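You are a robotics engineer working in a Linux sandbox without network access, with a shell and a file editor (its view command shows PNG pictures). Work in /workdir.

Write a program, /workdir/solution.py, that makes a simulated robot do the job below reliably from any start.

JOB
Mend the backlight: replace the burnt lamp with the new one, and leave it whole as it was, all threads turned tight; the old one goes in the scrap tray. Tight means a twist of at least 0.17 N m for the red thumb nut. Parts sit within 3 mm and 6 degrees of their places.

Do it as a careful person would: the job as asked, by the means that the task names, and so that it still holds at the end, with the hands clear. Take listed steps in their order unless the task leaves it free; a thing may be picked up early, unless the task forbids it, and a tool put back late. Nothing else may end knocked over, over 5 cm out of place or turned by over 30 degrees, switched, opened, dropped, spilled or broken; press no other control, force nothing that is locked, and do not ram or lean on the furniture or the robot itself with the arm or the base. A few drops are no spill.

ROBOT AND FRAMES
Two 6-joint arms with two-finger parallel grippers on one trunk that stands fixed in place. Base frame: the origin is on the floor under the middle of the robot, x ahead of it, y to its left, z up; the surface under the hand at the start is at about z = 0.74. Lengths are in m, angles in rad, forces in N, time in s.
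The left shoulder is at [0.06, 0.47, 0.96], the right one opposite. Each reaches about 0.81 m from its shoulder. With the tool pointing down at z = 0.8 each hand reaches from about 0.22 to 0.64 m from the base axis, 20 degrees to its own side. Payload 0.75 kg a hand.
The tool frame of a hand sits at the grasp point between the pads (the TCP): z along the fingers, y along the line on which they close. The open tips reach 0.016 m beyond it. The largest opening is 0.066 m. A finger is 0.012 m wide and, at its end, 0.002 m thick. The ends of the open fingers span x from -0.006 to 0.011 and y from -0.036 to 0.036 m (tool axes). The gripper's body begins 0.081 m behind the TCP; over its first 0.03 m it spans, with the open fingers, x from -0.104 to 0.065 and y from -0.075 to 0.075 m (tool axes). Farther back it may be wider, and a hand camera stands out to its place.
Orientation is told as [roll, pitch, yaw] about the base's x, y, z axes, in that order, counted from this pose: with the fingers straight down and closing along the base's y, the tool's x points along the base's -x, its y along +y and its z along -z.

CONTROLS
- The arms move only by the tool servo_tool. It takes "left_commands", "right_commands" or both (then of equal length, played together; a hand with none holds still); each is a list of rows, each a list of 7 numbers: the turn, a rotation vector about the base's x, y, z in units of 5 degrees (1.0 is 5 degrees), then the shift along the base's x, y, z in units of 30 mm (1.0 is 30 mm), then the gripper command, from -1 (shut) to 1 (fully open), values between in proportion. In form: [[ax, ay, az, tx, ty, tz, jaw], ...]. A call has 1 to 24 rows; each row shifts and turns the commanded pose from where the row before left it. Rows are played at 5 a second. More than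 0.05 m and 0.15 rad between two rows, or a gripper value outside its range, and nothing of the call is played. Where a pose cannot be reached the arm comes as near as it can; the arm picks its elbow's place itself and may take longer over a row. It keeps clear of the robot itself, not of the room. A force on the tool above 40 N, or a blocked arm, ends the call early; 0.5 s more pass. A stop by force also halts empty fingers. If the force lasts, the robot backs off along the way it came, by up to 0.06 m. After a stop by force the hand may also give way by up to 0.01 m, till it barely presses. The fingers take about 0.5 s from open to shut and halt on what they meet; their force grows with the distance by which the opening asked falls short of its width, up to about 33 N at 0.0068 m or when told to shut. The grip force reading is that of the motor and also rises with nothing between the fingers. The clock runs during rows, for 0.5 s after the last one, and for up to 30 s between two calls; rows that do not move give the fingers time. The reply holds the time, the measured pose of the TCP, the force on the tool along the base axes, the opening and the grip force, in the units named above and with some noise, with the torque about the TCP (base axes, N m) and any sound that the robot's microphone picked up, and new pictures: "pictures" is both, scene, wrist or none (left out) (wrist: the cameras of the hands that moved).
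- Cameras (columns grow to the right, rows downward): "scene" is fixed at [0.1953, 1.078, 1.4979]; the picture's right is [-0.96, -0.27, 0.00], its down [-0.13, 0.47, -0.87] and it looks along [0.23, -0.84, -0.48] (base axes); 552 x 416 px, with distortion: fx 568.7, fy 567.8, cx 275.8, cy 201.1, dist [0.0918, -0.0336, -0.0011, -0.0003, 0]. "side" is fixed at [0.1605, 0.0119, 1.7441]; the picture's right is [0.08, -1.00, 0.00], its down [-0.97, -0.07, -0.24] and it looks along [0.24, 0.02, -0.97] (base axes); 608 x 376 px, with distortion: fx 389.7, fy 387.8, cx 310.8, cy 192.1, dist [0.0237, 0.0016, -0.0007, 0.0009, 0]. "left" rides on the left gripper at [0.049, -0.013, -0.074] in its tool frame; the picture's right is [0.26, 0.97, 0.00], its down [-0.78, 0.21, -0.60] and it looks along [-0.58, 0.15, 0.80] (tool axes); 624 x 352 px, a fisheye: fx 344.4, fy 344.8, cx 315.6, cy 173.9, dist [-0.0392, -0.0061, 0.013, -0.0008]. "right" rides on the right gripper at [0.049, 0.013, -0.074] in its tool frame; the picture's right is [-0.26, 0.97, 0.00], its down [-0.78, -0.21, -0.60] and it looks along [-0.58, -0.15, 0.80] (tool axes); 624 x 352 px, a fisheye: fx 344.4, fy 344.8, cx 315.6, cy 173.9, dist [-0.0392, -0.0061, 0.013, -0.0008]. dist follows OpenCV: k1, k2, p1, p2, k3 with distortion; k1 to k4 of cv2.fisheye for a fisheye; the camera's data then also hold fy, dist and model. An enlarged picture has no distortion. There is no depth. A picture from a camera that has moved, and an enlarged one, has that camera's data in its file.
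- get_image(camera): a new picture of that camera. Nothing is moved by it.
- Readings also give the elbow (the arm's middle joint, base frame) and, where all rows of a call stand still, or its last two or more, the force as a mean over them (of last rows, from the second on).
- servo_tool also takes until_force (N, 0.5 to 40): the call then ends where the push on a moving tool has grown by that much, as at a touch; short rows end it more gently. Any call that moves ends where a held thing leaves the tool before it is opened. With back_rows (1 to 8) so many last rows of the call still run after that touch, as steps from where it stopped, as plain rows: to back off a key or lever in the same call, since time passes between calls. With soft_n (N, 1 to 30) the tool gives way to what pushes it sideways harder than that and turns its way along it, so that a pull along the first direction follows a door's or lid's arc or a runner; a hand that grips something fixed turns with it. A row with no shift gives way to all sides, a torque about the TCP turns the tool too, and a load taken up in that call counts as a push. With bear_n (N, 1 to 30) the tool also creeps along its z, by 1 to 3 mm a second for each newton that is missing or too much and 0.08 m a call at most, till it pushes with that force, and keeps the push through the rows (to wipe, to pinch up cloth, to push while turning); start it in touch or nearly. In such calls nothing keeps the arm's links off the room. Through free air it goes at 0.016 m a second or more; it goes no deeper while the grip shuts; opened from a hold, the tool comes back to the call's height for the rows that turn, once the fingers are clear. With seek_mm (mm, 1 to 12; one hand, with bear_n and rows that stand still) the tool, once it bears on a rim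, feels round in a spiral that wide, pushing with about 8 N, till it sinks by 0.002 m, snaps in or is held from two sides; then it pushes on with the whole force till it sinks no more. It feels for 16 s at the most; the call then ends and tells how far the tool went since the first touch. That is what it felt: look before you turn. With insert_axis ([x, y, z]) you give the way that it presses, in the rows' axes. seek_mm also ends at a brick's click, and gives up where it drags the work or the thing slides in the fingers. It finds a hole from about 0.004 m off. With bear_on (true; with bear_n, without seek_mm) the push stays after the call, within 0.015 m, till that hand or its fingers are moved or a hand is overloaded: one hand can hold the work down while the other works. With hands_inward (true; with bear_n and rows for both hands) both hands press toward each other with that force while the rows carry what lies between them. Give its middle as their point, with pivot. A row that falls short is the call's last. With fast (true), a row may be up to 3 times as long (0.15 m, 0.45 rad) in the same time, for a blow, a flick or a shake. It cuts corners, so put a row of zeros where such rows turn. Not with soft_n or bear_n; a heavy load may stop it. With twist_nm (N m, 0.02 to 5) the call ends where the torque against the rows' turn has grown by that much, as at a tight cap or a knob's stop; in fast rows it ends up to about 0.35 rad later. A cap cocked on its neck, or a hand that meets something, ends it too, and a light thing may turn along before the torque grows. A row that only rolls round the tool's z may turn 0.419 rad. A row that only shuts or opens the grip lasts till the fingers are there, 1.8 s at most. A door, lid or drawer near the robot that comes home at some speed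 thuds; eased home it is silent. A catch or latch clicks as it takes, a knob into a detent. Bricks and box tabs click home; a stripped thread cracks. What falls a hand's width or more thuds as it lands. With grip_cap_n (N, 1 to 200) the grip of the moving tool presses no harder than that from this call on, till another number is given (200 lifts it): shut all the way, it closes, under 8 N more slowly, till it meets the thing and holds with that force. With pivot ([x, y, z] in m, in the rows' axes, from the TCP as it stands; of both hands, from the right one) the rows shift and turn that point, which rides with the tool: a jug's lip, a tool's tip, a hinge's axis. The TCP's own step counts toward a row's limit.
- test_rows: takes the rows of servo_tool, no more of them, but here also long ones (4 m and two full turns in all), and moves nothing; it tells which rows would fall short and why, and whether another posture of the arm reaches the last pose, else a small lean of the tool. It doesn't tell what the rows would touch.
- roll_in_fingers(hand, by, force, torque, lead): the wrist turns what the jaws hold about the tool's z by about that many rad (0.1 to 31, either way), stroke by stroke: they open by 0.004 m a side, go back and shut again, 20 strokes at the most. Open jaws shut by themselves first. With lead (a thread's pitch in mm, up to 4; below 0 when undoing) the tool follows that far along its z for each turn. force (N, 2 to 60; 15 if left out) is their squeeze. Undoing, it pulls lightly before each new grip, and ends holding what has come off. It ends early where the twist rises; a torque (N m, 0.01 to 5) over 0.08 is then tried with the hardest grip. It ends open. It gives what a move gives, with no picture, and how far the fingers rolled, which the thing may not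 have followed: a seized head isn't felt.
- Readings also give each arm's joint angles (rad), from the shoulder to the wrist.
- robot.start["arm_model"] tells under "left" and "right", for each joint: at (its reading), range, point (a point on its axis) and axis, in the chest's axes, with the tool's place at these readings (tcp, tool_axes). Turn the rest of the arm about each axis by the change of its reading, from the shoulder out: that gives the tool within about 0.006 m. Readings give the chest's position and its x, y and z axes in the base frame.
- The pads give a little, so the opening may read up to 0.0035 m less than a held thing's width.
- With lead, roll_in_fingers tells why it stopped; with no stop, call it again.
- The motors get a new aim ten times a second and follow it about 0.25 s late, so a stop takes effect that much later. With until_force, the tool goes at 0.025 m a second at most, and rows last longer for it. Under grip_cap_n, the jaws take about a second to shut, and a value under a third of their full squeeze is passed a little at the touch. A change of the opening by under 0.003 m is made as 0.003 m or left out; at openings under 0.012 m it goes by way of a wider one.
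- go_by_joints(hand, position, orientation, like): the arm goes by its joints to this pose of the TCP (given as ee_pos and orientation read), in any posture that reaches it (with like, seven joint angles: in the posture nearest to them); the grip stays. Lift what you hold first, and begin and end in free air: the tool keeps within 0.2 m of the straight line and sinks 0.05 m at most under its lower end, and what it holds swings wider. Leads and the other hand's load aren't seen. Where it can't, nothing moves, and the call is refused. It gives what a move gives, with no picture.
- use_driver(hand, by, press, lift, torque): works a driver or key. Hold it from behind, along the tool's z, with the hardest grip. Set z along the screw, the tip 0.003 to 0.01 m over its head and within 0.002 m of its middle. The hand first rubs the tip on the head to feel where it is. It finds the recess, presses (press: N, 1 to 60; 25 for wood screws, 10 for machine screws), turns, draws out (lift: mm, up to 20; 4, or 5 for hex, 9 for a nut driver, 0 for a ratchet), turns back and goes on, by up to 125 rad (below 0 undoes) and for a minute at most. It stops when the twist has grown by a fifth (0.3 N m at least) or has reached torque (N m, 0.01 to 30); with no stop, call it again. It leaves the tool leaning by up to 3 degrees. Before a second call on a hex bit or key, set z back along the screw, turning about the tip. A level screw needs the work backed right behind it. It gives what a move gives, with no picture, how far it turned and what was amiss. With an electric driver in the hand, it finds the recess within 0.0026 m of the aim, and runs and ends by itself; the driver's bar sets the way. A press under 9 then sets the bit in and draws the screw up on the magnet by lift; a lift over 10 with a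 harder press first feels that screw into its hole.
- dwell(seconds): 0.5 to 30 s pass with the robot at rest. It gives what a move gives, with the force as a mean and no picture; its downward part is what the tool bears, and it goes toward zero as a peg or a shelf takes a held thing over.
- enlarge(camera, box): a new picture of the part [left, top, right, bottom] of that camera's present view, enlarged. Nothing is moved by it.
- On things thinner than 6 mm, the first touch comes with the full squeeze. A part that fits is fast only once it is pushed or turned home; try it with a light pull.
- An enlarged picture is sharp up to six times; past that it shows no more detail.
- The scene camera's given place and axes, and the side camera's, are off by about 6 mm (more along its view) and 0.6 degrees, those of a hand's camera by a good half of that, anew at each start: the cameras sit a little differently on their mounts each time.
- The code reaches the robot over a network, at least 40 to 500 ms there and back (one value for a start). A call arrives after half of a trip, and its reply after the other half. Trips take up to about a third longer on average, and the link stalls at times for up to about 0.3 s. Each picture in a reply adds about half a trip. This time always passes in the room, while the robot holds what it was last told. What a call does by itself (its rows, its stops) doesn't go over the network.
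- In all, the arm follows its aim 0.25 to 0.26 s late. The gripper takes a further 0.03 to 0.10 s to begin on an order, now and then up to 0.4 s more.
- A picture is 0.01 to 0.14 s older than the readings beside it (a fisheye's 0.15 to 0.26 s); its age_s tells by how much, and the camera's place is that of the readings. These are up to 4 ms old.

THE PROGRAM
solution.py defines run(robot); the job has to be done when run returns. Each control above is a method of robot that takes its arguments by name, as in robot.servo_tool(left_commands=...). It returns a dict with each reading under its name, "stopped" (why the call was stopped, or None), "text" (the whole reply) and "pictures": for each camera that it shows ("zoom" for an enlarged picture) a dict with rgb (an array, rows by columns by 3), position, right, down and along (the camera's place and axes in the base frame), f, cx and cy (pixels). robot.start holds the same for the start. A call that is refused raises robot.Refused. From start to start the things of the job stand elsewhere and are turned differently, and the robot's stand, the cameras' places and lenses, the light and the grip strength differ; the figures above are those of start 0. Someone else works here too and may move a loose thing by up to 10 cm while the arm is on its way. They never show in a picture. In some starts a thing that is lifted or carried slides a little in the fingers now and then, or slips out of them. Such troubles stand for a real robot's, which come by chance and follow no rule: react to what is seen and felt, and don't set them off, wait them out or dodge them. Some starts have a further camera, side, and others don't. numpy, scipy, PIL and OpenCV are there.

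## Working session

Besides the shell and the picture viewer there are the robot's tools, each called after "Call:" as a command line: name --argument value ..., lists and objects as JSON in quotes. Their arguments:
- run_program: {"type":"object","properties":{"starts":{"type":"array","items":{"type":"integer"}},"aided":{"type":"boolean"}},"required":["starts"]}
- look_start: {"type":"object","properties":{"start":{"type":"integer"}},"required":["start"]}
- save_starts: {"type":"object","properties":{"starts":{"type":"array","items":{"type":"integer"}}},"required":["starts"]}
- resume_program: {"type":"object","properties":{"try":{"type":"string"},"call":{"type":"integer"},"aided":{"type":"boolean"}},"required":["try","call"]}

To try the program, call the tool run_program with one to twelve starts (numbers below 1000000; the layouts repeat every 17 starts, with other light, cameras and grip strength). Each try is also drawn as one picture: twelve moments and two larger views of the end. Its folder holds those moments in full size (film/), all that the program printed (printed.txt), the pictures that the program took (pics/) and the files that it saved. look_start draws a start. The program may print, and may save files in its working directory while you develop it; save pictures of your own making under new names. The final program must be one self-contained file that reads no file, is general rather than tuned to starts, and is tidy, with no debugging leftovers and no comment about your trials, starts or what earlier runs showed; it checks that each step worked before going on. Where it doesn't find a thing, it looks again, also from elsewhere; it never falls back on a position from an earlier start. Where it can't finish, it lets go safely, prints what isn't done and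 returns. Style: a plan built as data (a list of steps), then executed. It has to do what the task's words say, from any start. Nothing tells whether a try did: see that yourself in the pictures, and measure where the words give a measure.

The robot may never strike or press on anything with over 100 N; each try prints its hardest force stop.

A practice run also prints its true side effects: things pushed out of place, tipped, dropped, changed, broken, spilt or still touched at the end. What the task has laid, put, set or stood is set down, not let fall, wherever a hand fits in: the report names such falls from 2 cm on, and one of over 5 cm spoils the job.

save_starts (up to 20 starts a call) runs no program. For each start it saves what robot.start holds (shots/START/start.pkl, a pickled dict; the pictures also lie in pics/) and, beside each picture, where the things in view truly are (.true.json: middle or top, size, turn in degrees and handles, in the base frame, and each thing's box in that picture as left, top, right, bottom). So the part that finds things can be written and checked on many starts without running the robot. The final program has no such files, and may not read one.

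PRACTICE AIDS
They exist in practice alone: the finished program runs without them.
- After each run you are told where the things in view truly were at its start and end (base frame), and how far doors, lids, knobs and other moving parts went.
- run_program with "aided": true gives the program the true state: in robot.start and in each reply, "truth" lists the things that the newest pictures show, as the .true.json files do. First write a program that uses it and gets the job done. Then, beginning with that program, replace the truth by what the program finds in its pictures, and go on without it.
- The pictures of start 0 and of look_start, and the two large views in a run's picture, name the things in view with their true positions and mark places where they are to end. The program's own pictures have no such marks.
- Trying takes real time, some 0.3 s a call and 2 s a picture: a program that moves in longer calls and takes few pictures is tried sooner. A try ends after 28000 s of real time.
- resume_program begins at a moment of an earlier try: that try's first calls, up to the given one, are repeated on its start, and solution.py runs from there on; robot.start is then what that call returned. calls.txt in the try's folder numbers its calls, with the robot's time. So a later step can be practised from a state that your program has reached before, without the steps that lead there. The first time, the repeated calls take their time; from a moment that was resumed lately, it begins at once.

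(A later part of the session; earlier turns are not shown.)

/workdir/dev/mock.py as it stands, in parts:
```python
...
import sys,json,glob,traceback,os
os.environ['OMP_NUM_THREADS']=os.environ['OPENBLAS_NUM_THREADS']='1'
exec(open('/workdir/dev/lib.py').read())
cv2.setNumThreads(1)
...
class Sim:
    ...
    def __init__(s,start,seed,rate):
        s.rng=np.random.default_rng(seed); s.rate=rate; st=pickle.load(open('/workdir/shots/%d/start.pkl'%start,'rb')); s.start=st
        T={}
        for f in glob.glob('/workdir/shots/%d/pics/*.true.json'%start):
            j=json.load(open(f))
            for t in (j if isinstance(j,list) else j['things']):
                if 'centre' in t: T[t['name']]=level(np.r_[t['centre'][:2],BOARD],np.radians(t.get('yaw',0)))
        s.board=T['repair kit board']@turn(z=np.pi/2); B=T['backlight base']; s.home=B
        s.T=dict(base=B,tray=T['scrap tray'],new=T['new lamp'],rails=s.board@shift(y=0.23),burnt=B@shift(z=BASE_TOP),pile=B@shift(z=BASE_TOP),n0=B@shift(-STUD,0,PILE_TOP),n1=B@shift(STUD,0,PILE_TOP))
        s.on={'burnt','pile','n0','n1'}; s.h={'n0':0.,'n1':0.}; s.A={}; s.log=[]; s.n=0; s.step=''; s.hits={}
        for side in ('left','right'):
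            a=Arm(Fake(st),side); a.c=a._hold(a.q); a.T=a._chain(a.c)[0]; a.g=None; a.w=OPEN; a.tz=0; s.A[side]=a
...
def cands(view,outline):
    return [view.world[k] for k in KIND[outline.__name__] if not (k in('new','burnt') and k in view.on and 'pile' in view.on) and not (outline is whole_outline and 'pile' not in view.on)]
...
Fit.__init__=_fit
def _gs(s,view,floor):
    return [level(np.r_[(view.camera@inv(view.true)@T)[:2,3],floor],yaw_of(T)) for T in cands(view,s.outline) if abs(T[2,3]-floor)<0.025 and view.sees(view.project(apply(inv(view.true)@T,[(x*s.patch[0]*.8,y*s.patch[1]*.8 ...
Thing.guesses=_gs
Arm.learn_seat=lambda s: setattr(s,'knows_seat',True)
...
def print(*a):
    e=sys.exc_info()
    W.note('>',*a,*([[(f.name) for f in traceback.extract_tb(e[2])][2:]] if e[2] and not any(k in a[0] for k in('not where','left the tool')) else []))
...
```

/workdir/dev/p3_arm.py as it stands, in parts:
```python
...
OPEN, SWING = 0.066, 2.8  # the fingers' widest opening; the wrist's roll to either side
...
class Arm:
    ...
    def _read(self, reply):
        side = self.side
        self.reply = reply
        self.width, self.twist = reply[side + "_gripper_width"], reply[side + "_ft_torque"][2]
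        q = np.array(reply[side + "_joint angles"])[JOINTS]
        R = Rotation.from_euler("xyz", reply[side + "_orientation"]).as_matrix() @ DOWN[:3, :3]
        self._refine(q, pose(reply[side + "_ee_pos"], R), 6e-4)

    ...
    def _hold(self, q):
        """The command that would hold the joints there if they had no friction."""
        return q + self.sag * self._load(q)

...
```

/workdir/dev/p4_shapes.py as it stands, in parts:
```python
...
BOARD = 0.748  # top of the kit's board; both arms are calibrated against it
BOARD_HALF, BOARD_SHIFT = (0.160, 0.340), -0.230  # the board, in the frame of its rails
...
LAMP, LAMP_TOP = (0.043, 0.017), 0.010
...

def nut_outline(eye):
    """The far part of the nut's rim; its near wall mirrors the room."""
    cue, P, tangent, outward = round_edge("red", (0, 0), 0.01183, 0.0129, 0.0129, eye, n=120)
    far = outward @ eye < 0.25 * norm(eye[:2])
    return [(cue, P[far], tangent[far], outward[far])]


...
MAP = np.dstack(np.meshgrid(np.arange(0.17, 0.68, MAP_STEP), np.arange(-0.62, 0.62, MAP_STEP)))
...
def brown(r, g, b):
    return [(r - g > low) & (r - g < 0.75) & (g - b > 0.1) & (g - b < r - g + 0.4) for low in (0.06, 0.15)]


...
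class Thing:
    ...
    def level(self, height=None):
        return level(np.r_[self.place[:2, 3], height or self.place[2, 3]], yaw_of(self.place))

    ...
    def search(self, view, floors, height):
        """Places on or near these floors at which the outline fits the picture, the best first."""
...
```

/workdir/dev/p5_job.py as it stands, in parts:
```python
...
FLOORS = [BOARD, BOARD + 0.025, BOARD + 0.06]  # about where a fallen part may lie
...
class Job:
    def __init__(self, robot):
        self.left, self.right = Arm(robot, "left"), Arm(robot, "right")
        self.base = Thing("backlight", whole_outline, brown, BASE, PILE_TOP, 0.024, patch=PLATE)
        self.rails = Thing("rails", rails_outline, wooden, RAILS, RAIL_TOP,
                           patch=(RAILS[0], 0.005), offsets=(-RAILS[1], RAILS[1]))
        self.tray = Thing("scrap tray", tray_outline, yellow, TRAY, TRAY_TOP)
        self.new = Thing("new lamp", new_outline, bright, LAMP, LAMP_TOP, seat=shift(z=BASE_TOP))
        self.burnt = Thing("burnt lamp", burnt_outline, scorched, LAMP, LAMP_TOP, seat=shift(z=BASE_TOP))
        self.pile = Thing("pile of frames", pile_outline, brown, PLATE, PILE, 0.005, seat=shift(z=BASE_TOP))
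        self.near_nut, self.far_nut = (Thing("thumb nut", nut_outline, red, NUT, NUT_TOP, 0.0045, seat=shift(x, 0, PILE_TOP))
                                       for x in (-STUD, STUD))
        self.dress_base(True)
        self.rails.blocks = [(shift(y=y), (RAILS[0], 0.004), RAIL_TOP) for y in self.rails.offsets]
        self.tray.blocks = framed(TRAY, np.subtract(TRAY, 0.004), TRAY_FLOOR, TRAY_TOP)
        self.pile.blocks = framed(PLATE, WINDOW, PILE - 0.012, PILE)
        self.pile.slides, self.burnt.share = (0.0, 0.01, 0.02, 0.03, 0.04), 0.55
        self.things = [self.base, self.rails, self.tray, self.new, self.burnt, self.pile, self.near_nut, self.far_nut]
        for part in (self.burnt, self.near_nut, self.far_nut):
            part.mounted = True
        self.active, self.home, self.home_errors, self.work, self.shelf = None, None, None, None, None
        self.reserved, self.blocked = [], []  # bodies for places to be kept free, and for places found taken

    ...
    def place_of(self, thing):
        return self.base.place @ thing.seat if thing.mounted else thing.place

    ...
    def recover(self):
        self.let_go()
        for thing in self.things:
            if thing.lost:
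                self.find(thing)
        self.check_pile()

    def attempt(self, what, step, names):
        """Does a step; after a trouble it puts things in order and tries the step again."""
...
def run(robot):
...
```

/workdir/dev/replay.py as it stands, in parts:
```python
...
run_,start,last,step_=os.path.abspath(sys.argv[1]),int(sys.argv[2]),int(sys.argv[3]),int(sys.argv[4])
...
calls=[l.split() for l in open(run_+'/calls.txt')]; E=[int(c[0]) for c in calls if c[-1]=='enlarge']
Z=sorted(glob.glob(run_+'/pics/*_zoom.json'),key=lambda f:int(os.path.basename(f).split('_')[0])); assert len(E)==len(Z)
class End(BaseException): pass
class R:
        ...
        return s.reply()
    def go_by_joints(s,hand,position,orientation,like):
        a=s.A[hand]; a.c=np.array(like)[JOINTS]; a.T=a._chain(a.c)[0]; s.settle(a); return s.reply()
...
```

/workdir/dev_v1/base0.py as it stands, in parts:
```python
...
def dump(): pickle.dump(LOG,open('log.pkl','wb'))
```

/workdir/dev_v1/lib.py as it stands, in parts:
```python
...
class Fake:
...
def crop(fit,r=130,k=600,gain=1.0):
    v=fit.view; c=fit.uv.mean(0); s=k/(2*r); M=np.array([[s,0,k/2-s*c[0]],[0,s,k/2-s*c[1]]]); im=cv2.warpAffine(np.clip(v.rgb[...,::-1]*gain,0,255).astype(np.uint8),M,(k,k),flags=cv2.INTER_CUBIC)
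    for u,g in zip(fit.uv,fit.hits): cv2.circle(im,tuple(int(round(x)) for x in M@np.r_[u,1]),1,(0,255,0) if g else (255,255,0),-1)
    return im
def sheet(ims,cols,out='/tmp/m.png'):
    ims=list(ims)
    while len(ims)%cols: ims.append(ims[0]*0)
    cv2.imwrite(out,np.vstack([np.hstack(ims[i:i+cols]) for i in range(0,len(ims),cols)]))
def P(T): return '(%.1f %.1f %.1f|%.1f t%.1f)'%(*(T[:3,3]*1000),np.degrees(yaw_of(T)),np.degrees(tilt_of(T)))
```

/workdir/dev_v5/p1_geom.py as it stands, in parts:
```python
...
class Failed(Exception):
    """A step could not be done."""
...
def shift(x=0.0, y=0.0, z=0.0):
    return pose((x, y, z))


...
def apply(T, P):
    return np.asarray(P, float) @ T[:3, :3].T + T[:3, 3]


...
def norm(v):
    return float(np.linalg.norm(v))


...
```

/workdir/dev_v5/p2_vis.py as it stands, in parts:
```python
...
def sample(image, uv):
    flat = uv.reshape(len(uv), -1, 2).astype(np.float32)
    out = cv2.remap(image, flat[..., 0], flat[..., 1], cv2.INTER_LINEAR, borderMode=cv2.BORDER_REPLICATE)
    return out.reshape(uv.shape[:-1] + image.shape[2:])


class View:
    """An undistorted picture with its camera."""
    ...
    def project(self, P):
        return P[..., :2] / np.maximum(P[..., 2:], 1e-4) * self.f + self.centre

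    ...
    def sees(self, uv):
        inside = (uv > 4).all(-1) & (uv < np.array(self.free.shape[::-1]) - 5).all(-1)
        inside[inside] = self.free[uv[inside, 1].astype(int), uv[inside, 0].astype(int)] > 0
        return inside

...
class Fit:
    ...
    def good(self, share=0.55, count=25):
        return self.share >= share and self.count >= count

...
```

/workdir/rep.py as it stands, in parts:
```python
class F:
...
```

View /tmp/c.png

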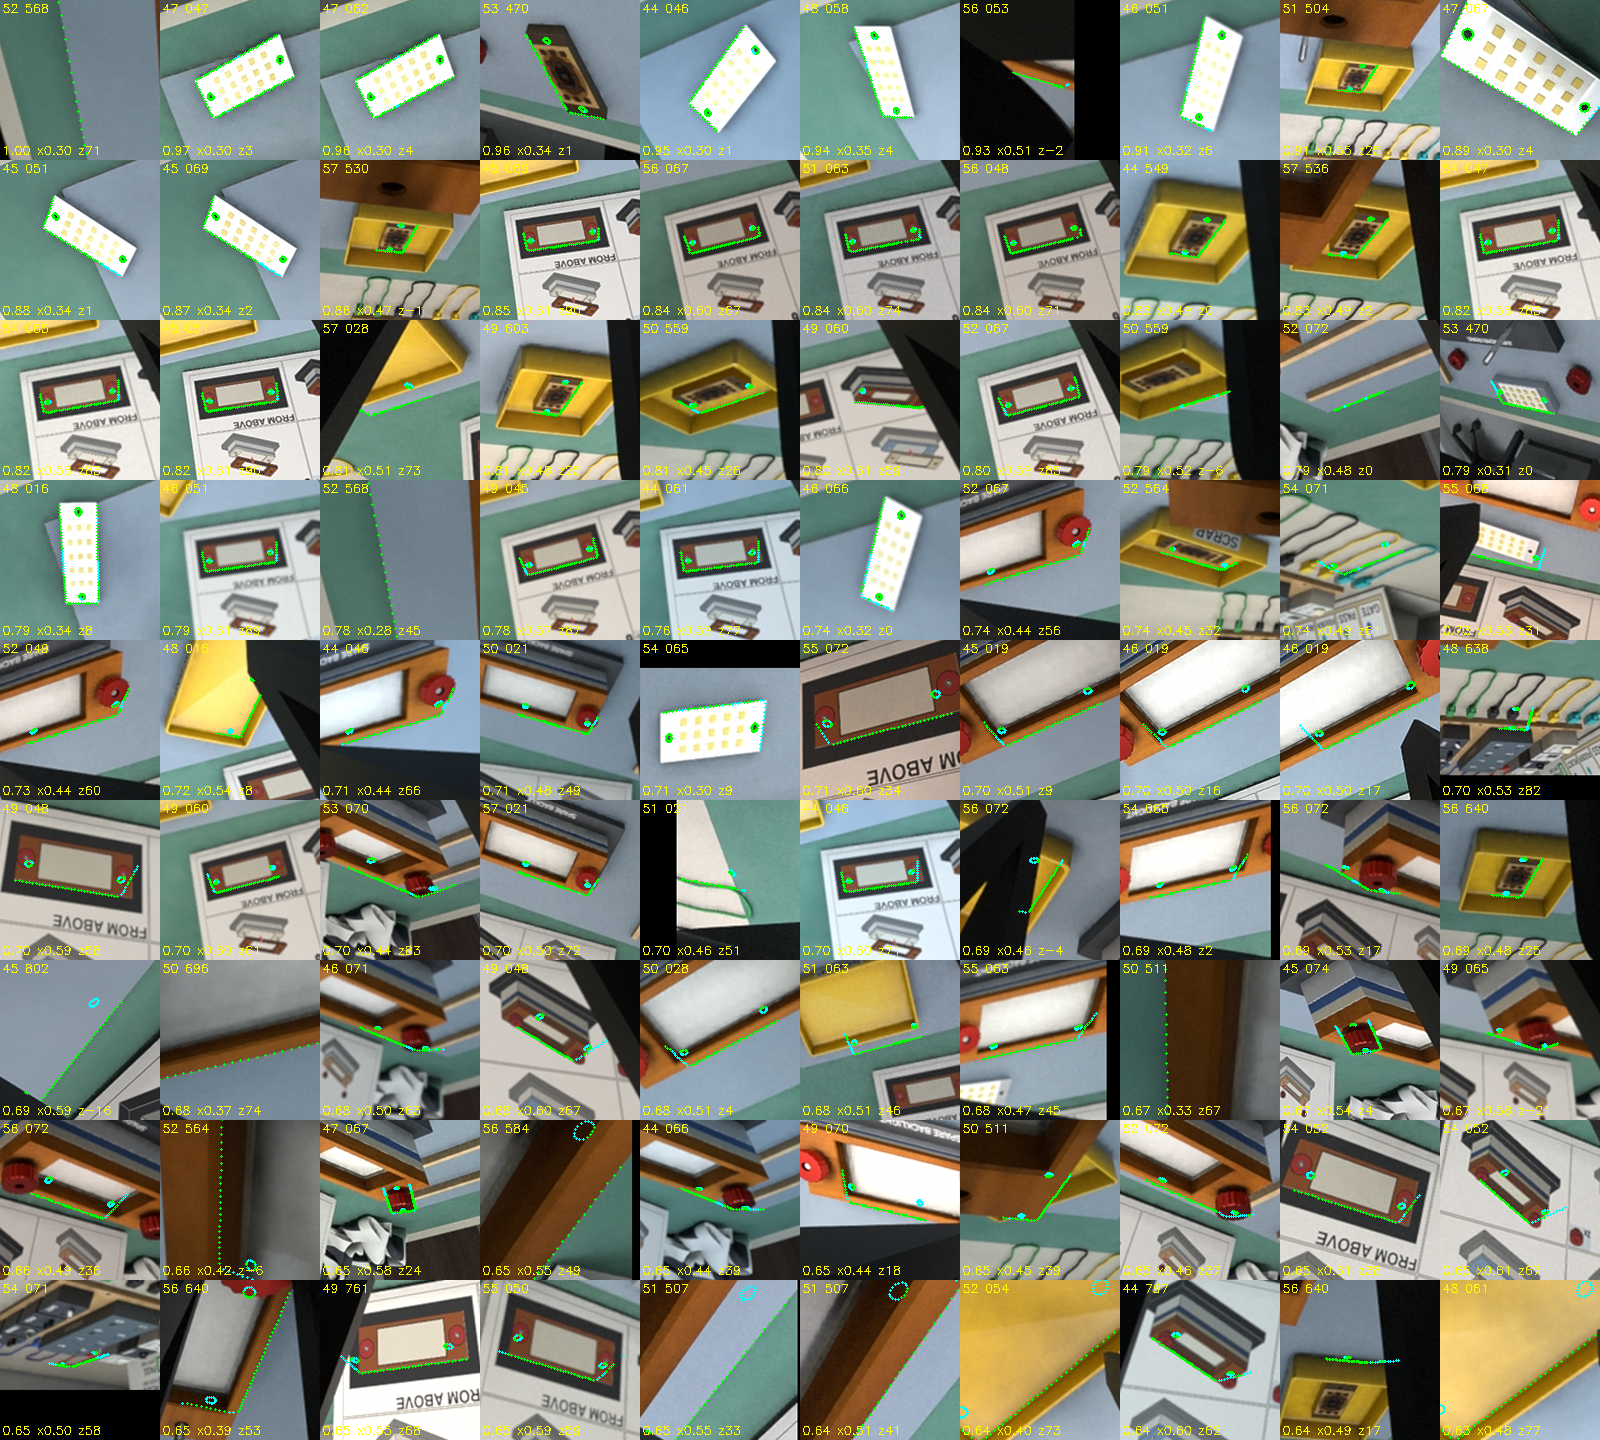

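```bash
cd /workdir; cat > /tmp/t53d.py <<'E'
import json,glob,os
exec(open('/workdir/dev/lib.py').read())
st=pickle.load(open('/workdir/shots/53/start.pkl','rb'))
job=Job(Fake(st)); t=job.burnt; t.lost=True; t.askew=True
D=np.array([(0.012*i,0.009*j,0.011) for i in range(-2,3) for j in(-1,0,1)])
def face(fit):
    uv=fit.view.project(apply(fit.seen,D+np.array([-0.006,0,0.006])[:,None,None]*[1,0,0]))
    r,g,b=cv2.split(sample(fit.view.logs,uv)); tone=2*r-b; ok=fit.view.sees(uv).all(0)
    d=np.minimum(tone[0],tone[2])-tone[1]
    return ((d>0.08)&ok).sum(),ok.sum(),brown(r,g,b)[0].mean(),np.median(d)
def load(f):
    j=json.load(open(f)); j['rgb']=cv2.imread(f[:-4]+'png')[...,::-1]; return View(j)
C=pickle.load(open('/tmp/cands.pkl','rb')); out=[]
for sh,p,im,f in C:
    v=load(f); fit=t.fit(v,p,0.0005,0.001); n,ok,br,med=face(fit); im=im.copy(); cv2.putText(im,'%d/%d br%.2f'%(n,ok,br),(2,28),0,0.45,(255,0,255)); out.append((n+10*(br>0.85),im))
out.sort(key=lambda e:-e[0]); sheet([e[1] for e in out[:40]],10,'/tmp/c.png')
for n in (422,426,431,435,439,463,470):
    v=load('/workdir/runs/063_start53/pics/%d_zoom.json'%n)
    for p in t.search(v,FLOORS,0.012):
        fit=t.fit(v,p,0.0005,0.001); print(n,P(p),round(fit.share,2),np.round(face(fit),2))
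E
python3 /tmp/t53d.py
```

```text
422 (391.8 61.1 749.0|152.4 t8.3) 1.0 [12.   15.    0.76  0.44]
422 (656.6 569.3 837.9|37.5 t19.6) 0.77 [ 0.   15.    0.13 -0.02]
422 (667.3 65.1 816.6|61.1 t3.9) 0.64 [ 0.   15.    0.47 -0.02]
426 (378.5 65.1 757.0|154.8 t5.4) 0.77 [ 2.   15.    0.56 -0.58]
426 (516.2 -9.3 762.4|10.5 t20.9) 0.68 [ 0.   15.    0.   -0.02]
426 (490.4 -330.8 742.3|87.0 t9.9) 0.64 [ 0.   15.    0.   -0.02]
431 (387.2 59.9 755.3|152.7 t9.3) 1.0 [10.   15.    0.31  0.18]
431 (367.7 435.1 755.4|2.9 t19.9) 0.82 [ 0.   15.    0.   -0.01]
431 (465.3 321.0 809.0|85.5 t5.2) 0.74 [ 0.   15.    0.33 -0.02]
435 (382.0 62.2 754.7|153.4 t12.0) 1.0 [12.   15.    0.6   0.51]
435 (375.8 63.3 762.1|151.2 t3.1) 0.54 [ 2.   15.    0.64 -0.67]
439 (380.7 61.5 754.5|153.3 t11.9) 0.95 [12.   15.    0.64  0.57]
463 (351.1 -12.5 748.2|3.3 t2.4) 1.0 [12.   15.    0.16  0.17]
463 (664.5 -56.4 808.4|98.2 t13.8) 0.64 [ 0.  15.   0.4  0. ]
463 (658.9 69.4 812.2|63.7 t2.9) 0.62 [ 0.   15.    0.49 -0.01]
470 (340.8 -8.9 749.8|3.4 t0.4) 0.96 [12.   15.    0.89  0.52]
470 (311.3 180.1 747.6|92.2 t3.7) 0.79 [ 0.   15.    0.   -0.09]
470 (445.7 264.9 808.0|127.3 t3.1) 0.7 [ 1.   15.    0.64 -0.1 ]
```

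View /tmp/c.png

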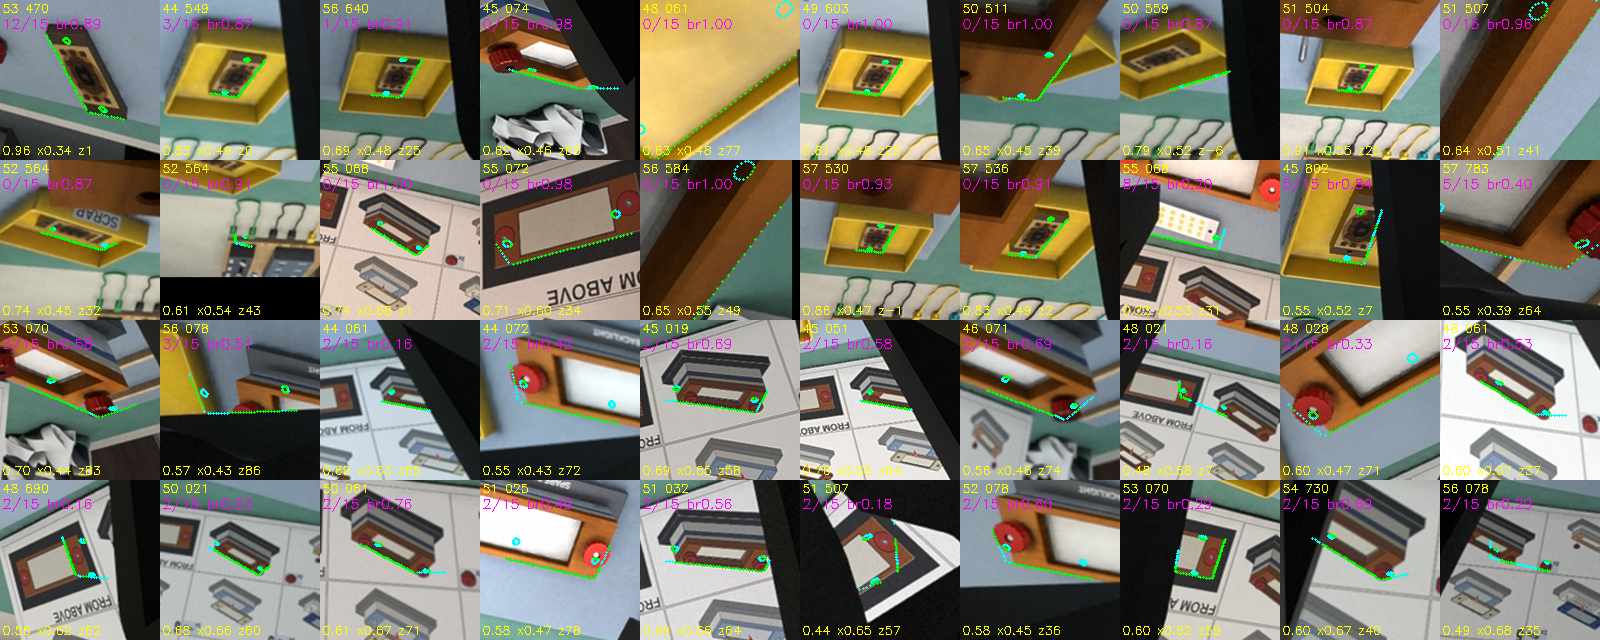

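```bash
cd /workdir; cat > /tmp/e2.py <<'E'
from rep import F
f=F('p4_shapes.py')
f('''LAMP, LAMP_TOP = (0.043, 0.017), 0.010
''','''LAMP, LAMP_TOP = (0.043, 0.017), 0.010
DIODES = [(0.012 * i, 0.009 * j) for i in range(-2, 3) for j in (-1, 0, 1)]
''')
f('''        for diode in [(0.012 * i, 0.009 * j) for i in range(-2, 3) for j in (-1, 0, 1)]:
''','''        for diode in DIODES:
''')
f('''def nut_outline(eye):''','''def dead_diodes(fit):
    """Tells whether the fitted face shows diodes that are darker and greyer than the gaps between them."""
    points, counts = np.array([[(x + gap, y, 0.011) for x, y in DIODES] for gap in (0, -0.006, 0.006)]), []
    for x, y in itertools.product((-0.003, 0, 0.003), (-0.002, 0, 0.002)):
        r, _, b = cv2.split(sample(fit.view.logs, fit.view.project(apply(fit.seen @ shift(x, y), points))))
        counts.append(np.all([tone[1:] > tone[0] + least for tone, least in ((r, 0.04), (2 * r - b, 0.08))], (0, 1)).sum())
    return max(counts) >= 7


def nut_outline(eye):''')
f('''        self.share = 0.7  # how much of its outline a picture has to show
''','''        self.share = 0.7  # how much of its outline a picture has to show
        self.marks = None  # a test of its face, where the outline alone may mislead a search
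''')
f('''    def guesses(self, view, floor):
        """Places of the patches that have the thing's colour and size, the likeliest first."""''','''    def marked(self, fit):
        return self.marks is None or self.marks(fit)

    def guesses(self, view, floor, area):
        """Places of the patches in that area of the map that have the thing's colour and size, the likeliest first."""''')
f('''shown, found, places = view.sees(uv), [], []''','''shown, found, places = view.sees(uv) & area, [], []''')
f('''    def search(self, view, floors, height):''','''    def search(self, view, floors, height, area=True):''')
f('''self.guesses(view, floor)], []''','''self.guesses(view, floor, area)], []''')
f('''key=lambda fit: -fit.share):''','''key=lambda fit: -fit.share - self.marked(fit)):''')
f=F('p5_job.py')
f('''        self.pile.slides, self.burnt.share = (0.0, 0.01, 0.02, 0.03, 0.04), 0.55
''','''        self.pile.slides = (0.0, 0.01, 0.02, 0.03, 0.04)
        self.burnt.share, self.burnt.marks = 0.55, dead_diodes
''')
f('''    def spot(self, thing, cost,''','''    def short_of_leaflet(self, points):
        """The leaflet, whose drawings look like parts, stands behind the board's far edge."""
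        board = self.board()
        return (points - board[:2, 3]) @ board[:2, 0] < BOARD_HALF[0]

    def spot(self, thing, cost,''')
f('''            places = [] if view is None else thing.search(view, FLOORS, 0.012) if fallen else thing.search(view, [BOARD], 0.002)
''','''            if view is None:
                continue
            places = thing.search(view, *((FLOORS, 0.012, self.short_of_leaflet(MAP)) if fallen else ([BOARD], 0.002)))
''')
f('''        raise Failed("the %s is nowhere to be seen" % thing.name)''','''        thing.marks = None  # it may lie face down
        raise Failed("the %s is nowhere to be seen" % thing.name)''')
f('''            seen.append(fit.good(thing.share))''','''            seen.append(fit.good(thing.share) and thing.marked(fit))''')
f('''        twins = [self.place_of(other) for other in self.things if other.name == thing.name and not other.lost]
        if not any(seen) or any(norm((twin - place)[:2, 3]) < 0.012 for twin in twins):
            return False''','''        twins = [self.place_of(other) for other in self.things
                 if not other.lost and (other.name == thing.name or (thing, other) == (self.burnt, self.new))]
        if not (any(seen) and self.short_of_leaflet(place[:2, 3])) or any(norm((twin - place)[:2, 3]) < 0.012 for twin in twins):
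            return False''')
E
PYTHONPATH=/workdir python3 /tmp/e2.py
sed -i 's/def _gs(s,view,floor):/def _gs(s,view,floor,area):/; s/^Thing.guesses=_gs/Thing.guesses=_gs; Thing.marked=lambda s,f: True/' dev/mock.py
cat > /tmp/t53e.py <<'E'
import json,glob,os,inspect
exec(open('/workdir/dev/lib.py').read())
src=open('/workdir/dev/p4_shapes.py').read(); a=src.index('def dead_diodes'); exec(src[a:src.index('def nut_outline')].replace('dead_diodes','cnt').replace('max(counts) >= 7','max(counts)'))
st=pickle.load(open('/workdir/shots/53/start.pkl','rb'))
job=Job(Fake(st)); t=job.burnt; t.lost=True; t.askew=True
def load(f):
    j=json.load(open(f)); j['rgb']=cv2.imread(f[:-4]+'png')[...,::-1]; return View(j)
C=pickle.load(open('/tmp/cands.pkl','rb')); out=[]
for sh,p,im,f in C:
    v=load(f); fit=t.fit(v,p,0.0005,0.001); n=cnt(fit); im=im.copy(); cv2.putText(im,'%d'%(n),(2,32),0,0.7,(255,0,255),2); out.append((n,im))
out.sort(key=lambda e:-e[0]); sheet([e[1] for e in out[:30]],10,'/tmp/c.png')
for n in (422,426,431,435,439,463,470):
    v=load('/workdir/runs/063_start53/pics/%d_zoom.json'%n)
    for p in t.search(v,FLOORS,0.012,MAP[...,0]<0.61):
        fit=t.fit(v,p,0.0005,0.001); print(n,P(p),round(fit.share,2),cnt(fit))
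E
python3 /tmp/t53e.py; cat dev/dbg2.py; cat build.sh
```

```text
422 (391.8 61.1 749.0|152.4 t8.3) 1.0 11
422 (468.1 -68.5 804.9|159.6 t1.3) 0.62 2
422 (464.1 460.1 737.9|74.8 t2.2) 0.6 1
426 (378.5 65.1 757.0|154.8 t5.4) 0.77 6
426 (516.2 -9.3 762.4|10.5 t20.9) 0.68 0
426 (490.4 -330.8 742.3|87.0 t9.9) 0.64 1
431 (387.2 59.9 755.3|152.7 t9.3) 1.0 10
431 (367.7 435.1 755.4|2.9 t19.9) 0.82 0
431 (465.3 321.0 809.0|85.5 t5.2) 0.74 0
435 (382.0 62.2 754.7|153.4 t12.0) 1.0 11
435 (375.8 63.3 762.1|151.2 t3.1) 0.54 7
439 (380.7 61.5 754.5|153.3 t11.9) 0.95 9
463 (351.1 -12.5 748.2|3.3 t2.4) 1.0 12
470 (340.8 -8.9 749.8|3.4 t0.4) 0.96 12
470 (311.3 180.1 747.6|92.2 t3.7) 0.79 0
470 (445.7 264.9 808.0|127.3 t3.1) 0.7 0

# ---- development harness
import traceback,base64,sys
STATE=None; STOP_AT=None; VERBOSE=1; TRIES=3
FITS=[]
_Fit_init=Fit.__init__
def _fi(s,view,outline,*a,**k):
    _Fit_init(s,view,outline,*a,**k); FITS.append(s); del FITS[:-6]
Fit.__init__=_fi
def P(T): return '(%.1f %.1f %.1f|%.1f t%.1f)'%(*(T[:3,3]*1000),np.degrees(yaw_of(T)),np.degrees(tilt_of(T)))
_sight=Job.sight
def _s(s,arm,thing,*a,**k):
    try: return _sight(s,arm,thing,*a,**k)
    finally:
        if VERBOSE>1 or FITS[-1].share<0.8: print('   #%d sight'%arm.robot.n,arm.side[0],thing.name,P(thing.place),round(FITS[-1].share,2),FITS[-1].count)
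        if FITS[-1].share<0.8: draw(FITS[-1],'low_%d'%arm.robot.n)
Job.sight=_s
_ih=Arm.in_hand
def _i(s,view):
    h=s.hold; f=_ih(s,view)
    if VERBOSE>1 or f.share<0.7 or norm(untwist(inv(h)@s.hold)[:3])>0.0015: print('   #%d in hand'%s.robot.n,s.held.name,mm(untwist(inv(h)@s.hold)[:3]),dg(untwist(inv(h)@s.hold)[3:]),round(f.share,2),f.count,'w',s.width)
    if f.share<0.7: draw(f,'hand_%d'%s.robot.n)
    return f
Arm.in_hand=_i
_look=Arm.look
def _l(s,*a,**k):
    v=_look(s,*a,**k); LOG.append(dict(name='pics/%03d_zoom'%s.robot.n,n=s.robot.n,side=s.side,f=v.f,c=v.centre,camera=v.camera,doubt=v.doubt,seat=s.seat,width=s.width,hold=s.hold,held=s.held and s.held.name)); return v
Arm.look=_l
_nh=Job.nut_height
def _n(s,*a):
    global VERBOSE
    V=VERBOSE; VERBOSE=min(V,1)
    try: h=_nh(s,*a)
    finally: VERBOSE=V
    if V: print('h%.1f'%(h*1000),end=' ')
    return h
Job.nut_height=_n
_pr=Arm.press
def _p(s,goal,beyond):
    m=gap(s.tool,goal); r=_pr(s,goal,beyond)
    if VERBOSE>1 or VERBOSE and abs(r)>0.0025: print('   #%d press'%s.robot.n,s.held.name,'from',mm(m[:3]),'to',mm(gap(s.tool,goal)[:3]),dg(gap(s.tool,goal)[3:]),'F',s.reply[s.side+'_ft_force'])
    return r
Arm.press=_p
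def pack(job):
    names={id(t):k for k,t in job.__dict__.items() if isinstance(t,(Thing,Arm)) and k!='active'}
    def conv(v):
        if id(v) in names: return ('@obj',names[id(v)])
        if callable(v): return ('@fn',v.__name__)
        if isinstance(v,dict) and 'pictures' in v: return {x:y for x,y in v.items() if x not in('pictures','truth')}
        return v
    S={k:{a:conv(b) for a,b in t.__dict__.items() if a!='robot'} for k,t in job.__dict__.items() if isinstance(t,(Thing,Arm)) and k!='active'}
    S['job']={a:conv(b) for a,b in job.__dict__.items() if a not in S and a!='things'}
    return S
def unpack(job,S):
    def conv(v):
        if isinstance(v,tuple) and len(v)==2 and isinstance(v[0],str): return getattr(job,v[1]) if v[0]=='@obj' else globals()[v[1]]
        return v
    for k,d in S.items():
        o=job if k=='job' else getattr(job,k)
        for a,b in d.items():
            if isinstance(o,Thing) and a in ('grip','spins','rough','blocks','share','slides'): continue
            setattr(o,a,conv(b))
    job.dress_base(job.pile.mounted); job.reserved=[(a,b,c+BOARD*(c<0.5)) for a,b,c in job.reserved]
def truth(robot,*names):
    for c in robot.calls[::-1]:
        if c[2].get('truth'): return [(t['name'][:9],t['centre'],t.get('yaw'),t.get('tilt')) for t in c[2]['truth'] if 'centre' in t and any(n in t['name'] for n in names)]
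def snap(job,tag,step):
    pickle.dump(dict(n=job.left.robot.n,step=step,S=pack(job),start={a:b for a,b in job.left.robot.start.items() if a not in('pictures','truth','text')}),open('state_%s.pkl'%tag,'wb'))
def run(robot):
    first=0
    if STATE:
        D=pickle.loads(base64.b64decode(STATE)); robot=Spy(robot,D['n']); robot.start=D['start']
        job=Job(robot); unpack(job,D['S']); first=D['step']
    else: robot=Spy(robot); job=Job(robot)
    try:
        if 'experiment' in globals(): return experiment(job)
        for number,(what,step,*names) in list(enumerate(PLAN))[first:STOP_AT]:
            snap(job,number,number); print('== %d #%d %s'%(number,robot.n,what))
            for k in range(TRIES):
                try:
                    if k: job.recover()
                    step(job,*(getattr(job,n) for n in names)); break
                except Exception as e:
                    print('  !! #%d'%robot.n,repr(e)[:300],'at',[(f.name,f.lineno) for f in traceback.extract_tb(sys.exc_info()[2])][1:])
                    say('!! step',number,'#%d'%robot.n,str(e)[:110])
                    if FITS: draw(FITS[-1],'fail_%d'%robot.n)
            else: say('GAVE UP'); job.let_go(); return
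            if step is Job.lay_out: print('   home',P(job.home),'work',P(job.work),'shelf',P(job.shelf),'new',P(job.new.place),'tray',P(job.tray.place),'rails',P(job.rails.place))
        snap(job,'end',number+1); say('done #%d'%robot.n)
    finally: dump(); robot.dump()
_wind=Arm.wind
def _w(s,end,tw):
    q=s.command[5]; r=_wind(s,end,tw)
    if VERBOSE: print('wind %.1f>%.2f %s tz%.2f lag%.3f'%(q,s.command[5],r,s.twist,s.q[5]-s.command[5]))
    return r
Arm.wind=_w
_os=Job.over_seat
def _os2(s,arm):
    r=_os(s,arm)
    if VERBOSE: print('   #%d over seat'%arm.robot.n,mm(r[:3,3]),'hold',mm(arm.hold[:3,3]))
    return r
Job.over_seat=_os2
import builtins
OUT=open('log.txt','w'); say=builtins.print
def print(*a,**k): say(*a,**k,file=OUT); OUT.flush()
#!/bin/bash
# usage: build.sh "python lines" [state.pkl] [experiment.py]
cd /workdir; cat dev/p1_geom.py dev/p2_vis.py dev/p3_arm.py dev/p4_shapes.py dev/p5_job.py dev/dbg.py dev/dbg2.py $3 > solution.py
echo "$1" >> solution.py
if [ -n "$2" ]; then echo "STATE='$(base64 -w0 $2)'" >> solution.py; python3 -c "import pickle;print('resume at call',pickle.load(open('$2','rb'))['n'])"; fi
python3 -m py_compile solution.py
```

View /tmp/c.png

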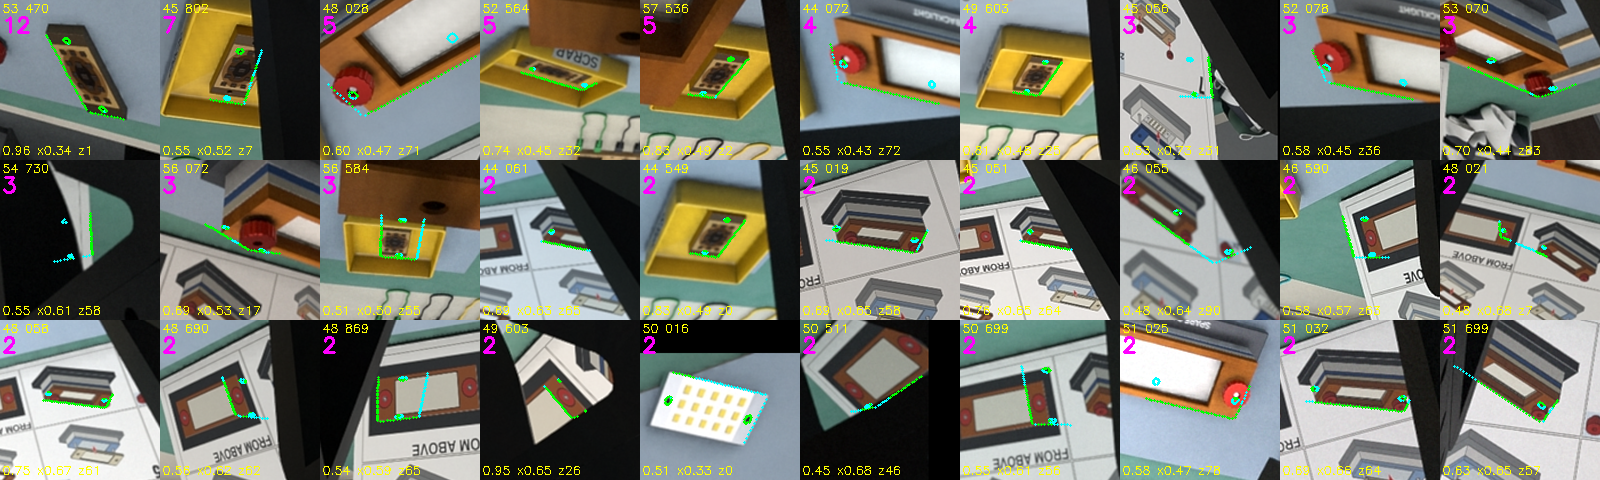

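```bash
cd /workdir; cat > /tmp/t53f.py <<'E'
import os
os.environ['OMP_NUM_THREADS']=os.environ['OPENBLAS_NUM_THREADS']='1'
import json,glob,multiprocessing
exec(open('/workdir/dev/lib.py').read()); cv2.setNumThreads(1)
src=open('/workdir/dev/p4_shapes.py').read(); a=src.index('def dead_diodes'); exec(src[a:src.index('def nut_outline')].replace('dead_diodes','cnt').replace('max(counts) >= 7','(max(counts),counts[4])'))
st=pickle.load(open('/workdir/shots/53/start.pkl','rb'))
job=Job(Fake(st)); t=job.burnt; t.lost=True; t.askew=True
def load(f):
    j=json.load(open(f)); j['rgb']=cv2.imread(f[:-4]+'png')[...,::-1]; return View(j)
def one(run):
    s=int(run.split('start')[1])%17; tray=None
    for f in glob.glob('/workdir/shots/%d/pics/*.true.json'%s):
        j=json.load(open(f))
        for t_ in (j if isinstance(j,list) else j['things']):
            if t_['name']=='scrap tray' and 'centre' in t_: tray=np.array(t_['centre'])
    Z=sorted(glob.glob(run+'/pics/*_zoom.json'),key=lambda f:int(os.path.basename(f).split('_')[0])); L=[]
    for f in Z[30:]:
        j=json.load(open(f)); p=np.array(j['position'])
        if norm((p-tray)[:2])<0.085 and p[2]<0.95: L.append(f)
    if not L: return []
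    v=load(L[-1]); out=[]
    for p in t.search(v,FLOORS,0.012)[:1]:
        fit=t.fit(v,p,0.0005,0.001); im=crop(fit,230,260); cv2.putText(im,'%s %s %.2f'%(run[-2:],tuple(map(int,cnt(fit))),fit.share),(2,22),0,0.7,(255,0,255),2); out.append(im)
    return out or [cv2.resize(v.rgb[...,::-1].astype(np.uint8),(260,260))]
with multiprocessing.Pool(2) as p: R=p.map(one,sorted(glob.glob('/workdir/runs/06[03]_*')+glob.glob('/workdir/runs/058_*')))
sheet([i for r in R for i in r],5,'/tmp/c.png')
E
python3 /tmp/t53f.py; grep -n "enlarge\|go_by" runs/063_start53/calls.txt | tail -20 | tr '\n' ';'; time python3 dev/replay.py runs/063_start53 53 362 9; tail -5 /tmp/rp/log.txt
```

```text
322:322 547.8 s enlarge;326:326 553.3 s enlarge;337:337 569.0 s enlarge;342:342 577.4 s enlarge;348:348 587.0 s enlarge;352:352 593.2 s enlarge;356:356 598.4 s enlarge;363:363 607.4 s enlarge;371:371 622.2 s go_by_joints;374:374 625.7 s enlarge;378:378 632.3 s enlarge;383:383 641.9 s enlarge;387:387 649.7 s enlarge;391:391 654.9 s enlarge;403:403 669.4 s enlarge;411:411 685.6 s go_by_joints;414:414 690.0 s enlarge;417:417 695.3 s enlarge;420:420 702.3 s enlarge;424:424 714.3 s enlarge;far from the record at 49 [-4.9, -2.9, 3.3] [3.03, -3.22, 0.39]
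far from the record at 233 [36.4, -1.2, -0.4] [-0.19, -0.18, 15.22]
far from the record at 239 [35.3, 0.8, -2.3] [0.42, 0.68, -14.6]
state at step 9 picture 356 ->/tmp/rp/state_replay.pkl
   #342 press pile of frames from [-0.8, -0.2, -12.2] to [-0.1, -0.3, 0.1] [-0.0, -0.01, -0.04] F [0, 0, 0]
   #348 sight l pile of frames (459.9 381.5 756.6|-92.2 t0.1) 1.0 231
== 9 #348 put the burnt lamp in the scrap tray
   #352 sight l backlight (447.8 178.4 747.7|-92.9 t0.0) 0.99 150
   #356 sight l backlight (448.0 178.5 747.9|-92.9 t0.0) 0.98 97
real	0m13.833s
user	0m13.773s
sys	0m0.649s
```

View /tmp/c.png

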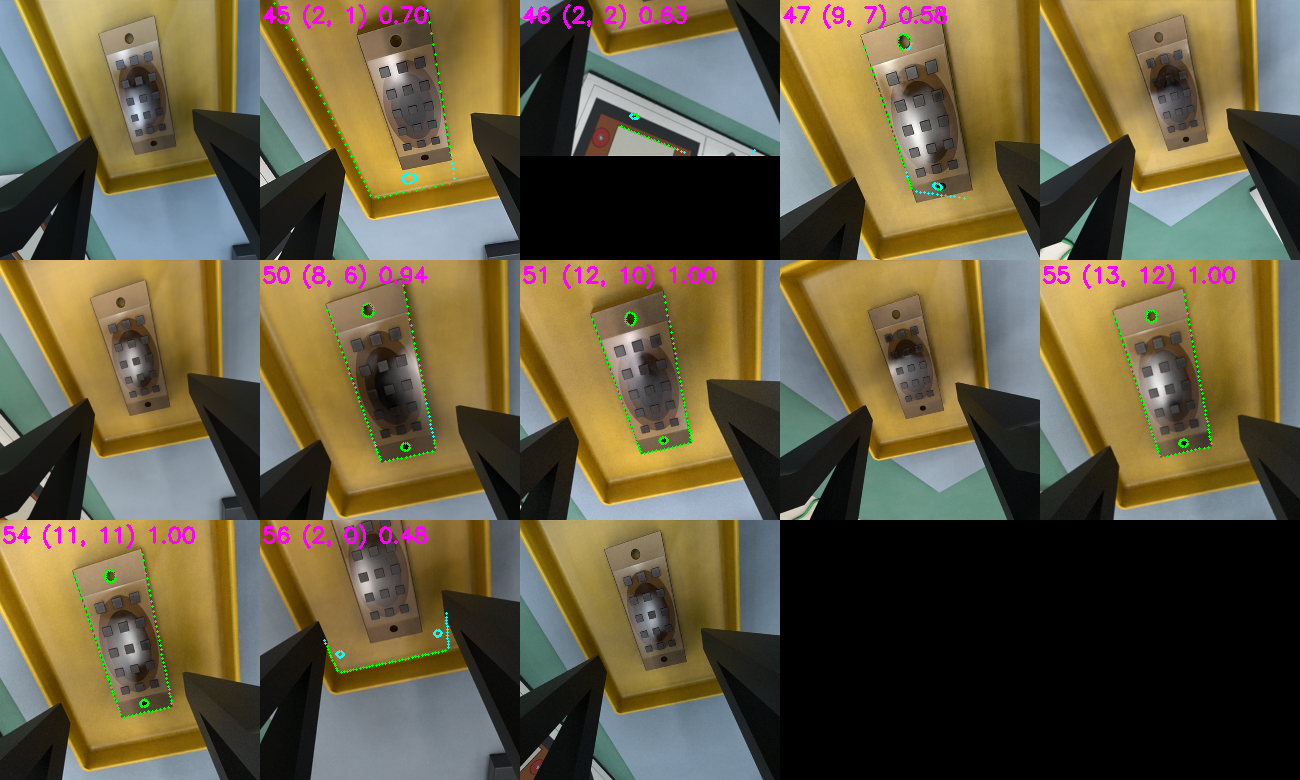

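```bash
cd /workdir; cat > /tmp/e3.py <<'E'
from rep import F
f=F('p4_shapes.py')
f('''    """Brown, or the faint warmth that is left of it in a glare."""''','''    """Brown, the faint warmth that is left of it in a glare, or a dull patch in the yellow tray."""''')
f('''    return brown(r, g, b) + faint
''','''    return brown(r, g, b) + faint + [g - b < most for most in (0.3, 0.45, 0.6)]
''')
f('max(counts) >= 7','max(counts) >= 6')
E
PYTHONPATH=/workdir python3 /tmp/e3.py; sed -i "s/max(counts) >= 7/max(counts) >= 6/" /tmp/t53f.py /tmp/t53e.py; python3 /tmp/t53f.py
```

```text
(no output)
```

View /tmp/c.png

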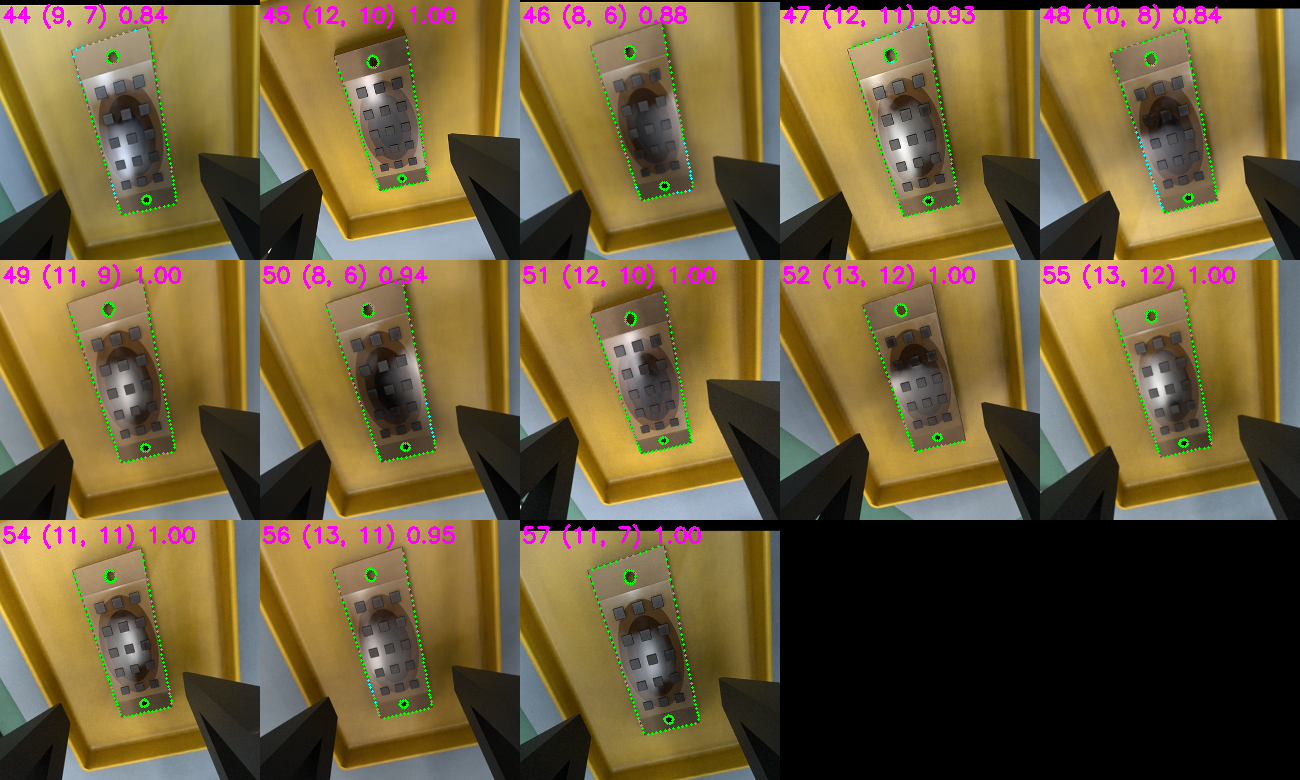

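```bash
cd /workdir; python3 - <<'E'
import pickle
D=pickle.load(open('/tmp/rp/state_replay.pkl','rb')); D['n']=411; pickle.dump(D,open('/tmp/s53.pkl','wb'))
E
cat > /tmp/x53.py <<'E'

def experiment(job):
    r=job.left.robot.dwell(seconds=0.5)
    for a in (job.left,job.right):
        a._read(r); a.held=None; a.opening=OPEN; a.adrift=True; a.command=a._hold(a.q)
    job.active=job.left; b=job.burnt; b.mounted=False; b.lost=True; b.place=level((0.35,0.0,0.8),2.6)
    say(job.attempt('scrap',Job.scrap_lamp,()) if not job.recover() else 0,'#%d'%job.left.robot.n,P(b.place),P(job.tray.place))
    b.lost=True; b.place=shift(0.01,0.02,0.06)@b.place; job.recover(); say('again #%d'%job.left.robot.n,P(b.place),b.askew,b.marks)
    say(job.attempt('scrap',Job.scrap_lamp,()),'#%d'%job.left.robot.n,P(b.place))
E
./build.sh "VERBOSE=2" /tmp/s53.pkl /tmp/x53.py
```

```text
resume at call 411
```

Call:
resume_program --try "063_start53" --call 411

```text
start 53: the program ran to its end; ended at 828 s after 90 calls; force stops 0; side effects: none; picture: runs/065_start53/film.png
truly, at the start (base frame, m): new lamp middle [0.342, -0.13, 0.753], turned -7.0 degrees; white reflector middle [0.475, 0.14, 0.774], turned -90.0 degrees; blue diffuser frame middle [0.475, 0.14, 0.788], turned -90.0 degrees; opal pane middle [0.475, 0.14, 0.796], turned -90.0 degrees; wooden field frame middle [0.475, 0.14, 0.806], turned -90.0 degrees; red thumb nut middle [0.475, 0.208, 0.819], turned -90.0 degrees; red thumb nut middle [0.475, 0.072, 0.819], turned -90.0 degrees; scrap tray top [0.52, -0.095, 0.752], turned 90.0 degrees; scrap tray middle [0.52, -0.095, 0.76], turned -90.0 degrees; backlight base middle [0.475, 0.14, 0.786], turned -90.0 degrees; repair kit board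 middle [0.45, 0.14, 0.748], turned -90.0 degrees
truly, at the end (base frame, m): new lamp middle [0.319, 0.175, 0.753], turned -88.0 degrees; white reflector middle [0.445, 0.376, 0.766], turned -90.0 degrees; blue diffuser frame middle [0.445, 0.376, 0.78], turned -90.0 degrees; opal pane middle [0.445, 0.376, 0.788], turned -90.0 degrees; wooden field frame middle [0.445, 0.376, 0.798], turned -90.0 degrees; red thumb nut middle [0.359, 0.27, 0.755], turned -42.0 degrees; red thumb nut middle [0.357, 0.078, 0.755], turned -55.0 degrees; burnt lamp middle [0.521, -0.099, 0.757], turned 89.0 degrees; scrap tray top [0.52, -0.095, 0.752], turned 90.0 degrees; scrap tray middle [0.52, -0.095, 0.76], turned -90.0 degrees; repair kit board middle [0.45, 0.14, 0.748], turned -90.0 degrees; backlight leaflet middle [0.748, 0.088, 0.873], turned -81.0 degrees; backlight base middle [0.442, 0.173, 0.786], turned -90.0 degrees
True #457 (513.8 -97.1 750.2|-92.8 t0.1) (514.1 -95.9 746.7|87.6 t0.0)
again #474 (513.6 -98.0 748.0|-92.8 t0.0) False <function dead_diodes at 0x7efe8919d260>
True #501 (514.9 -96.9 750.6|-93.0 t0.1)
```

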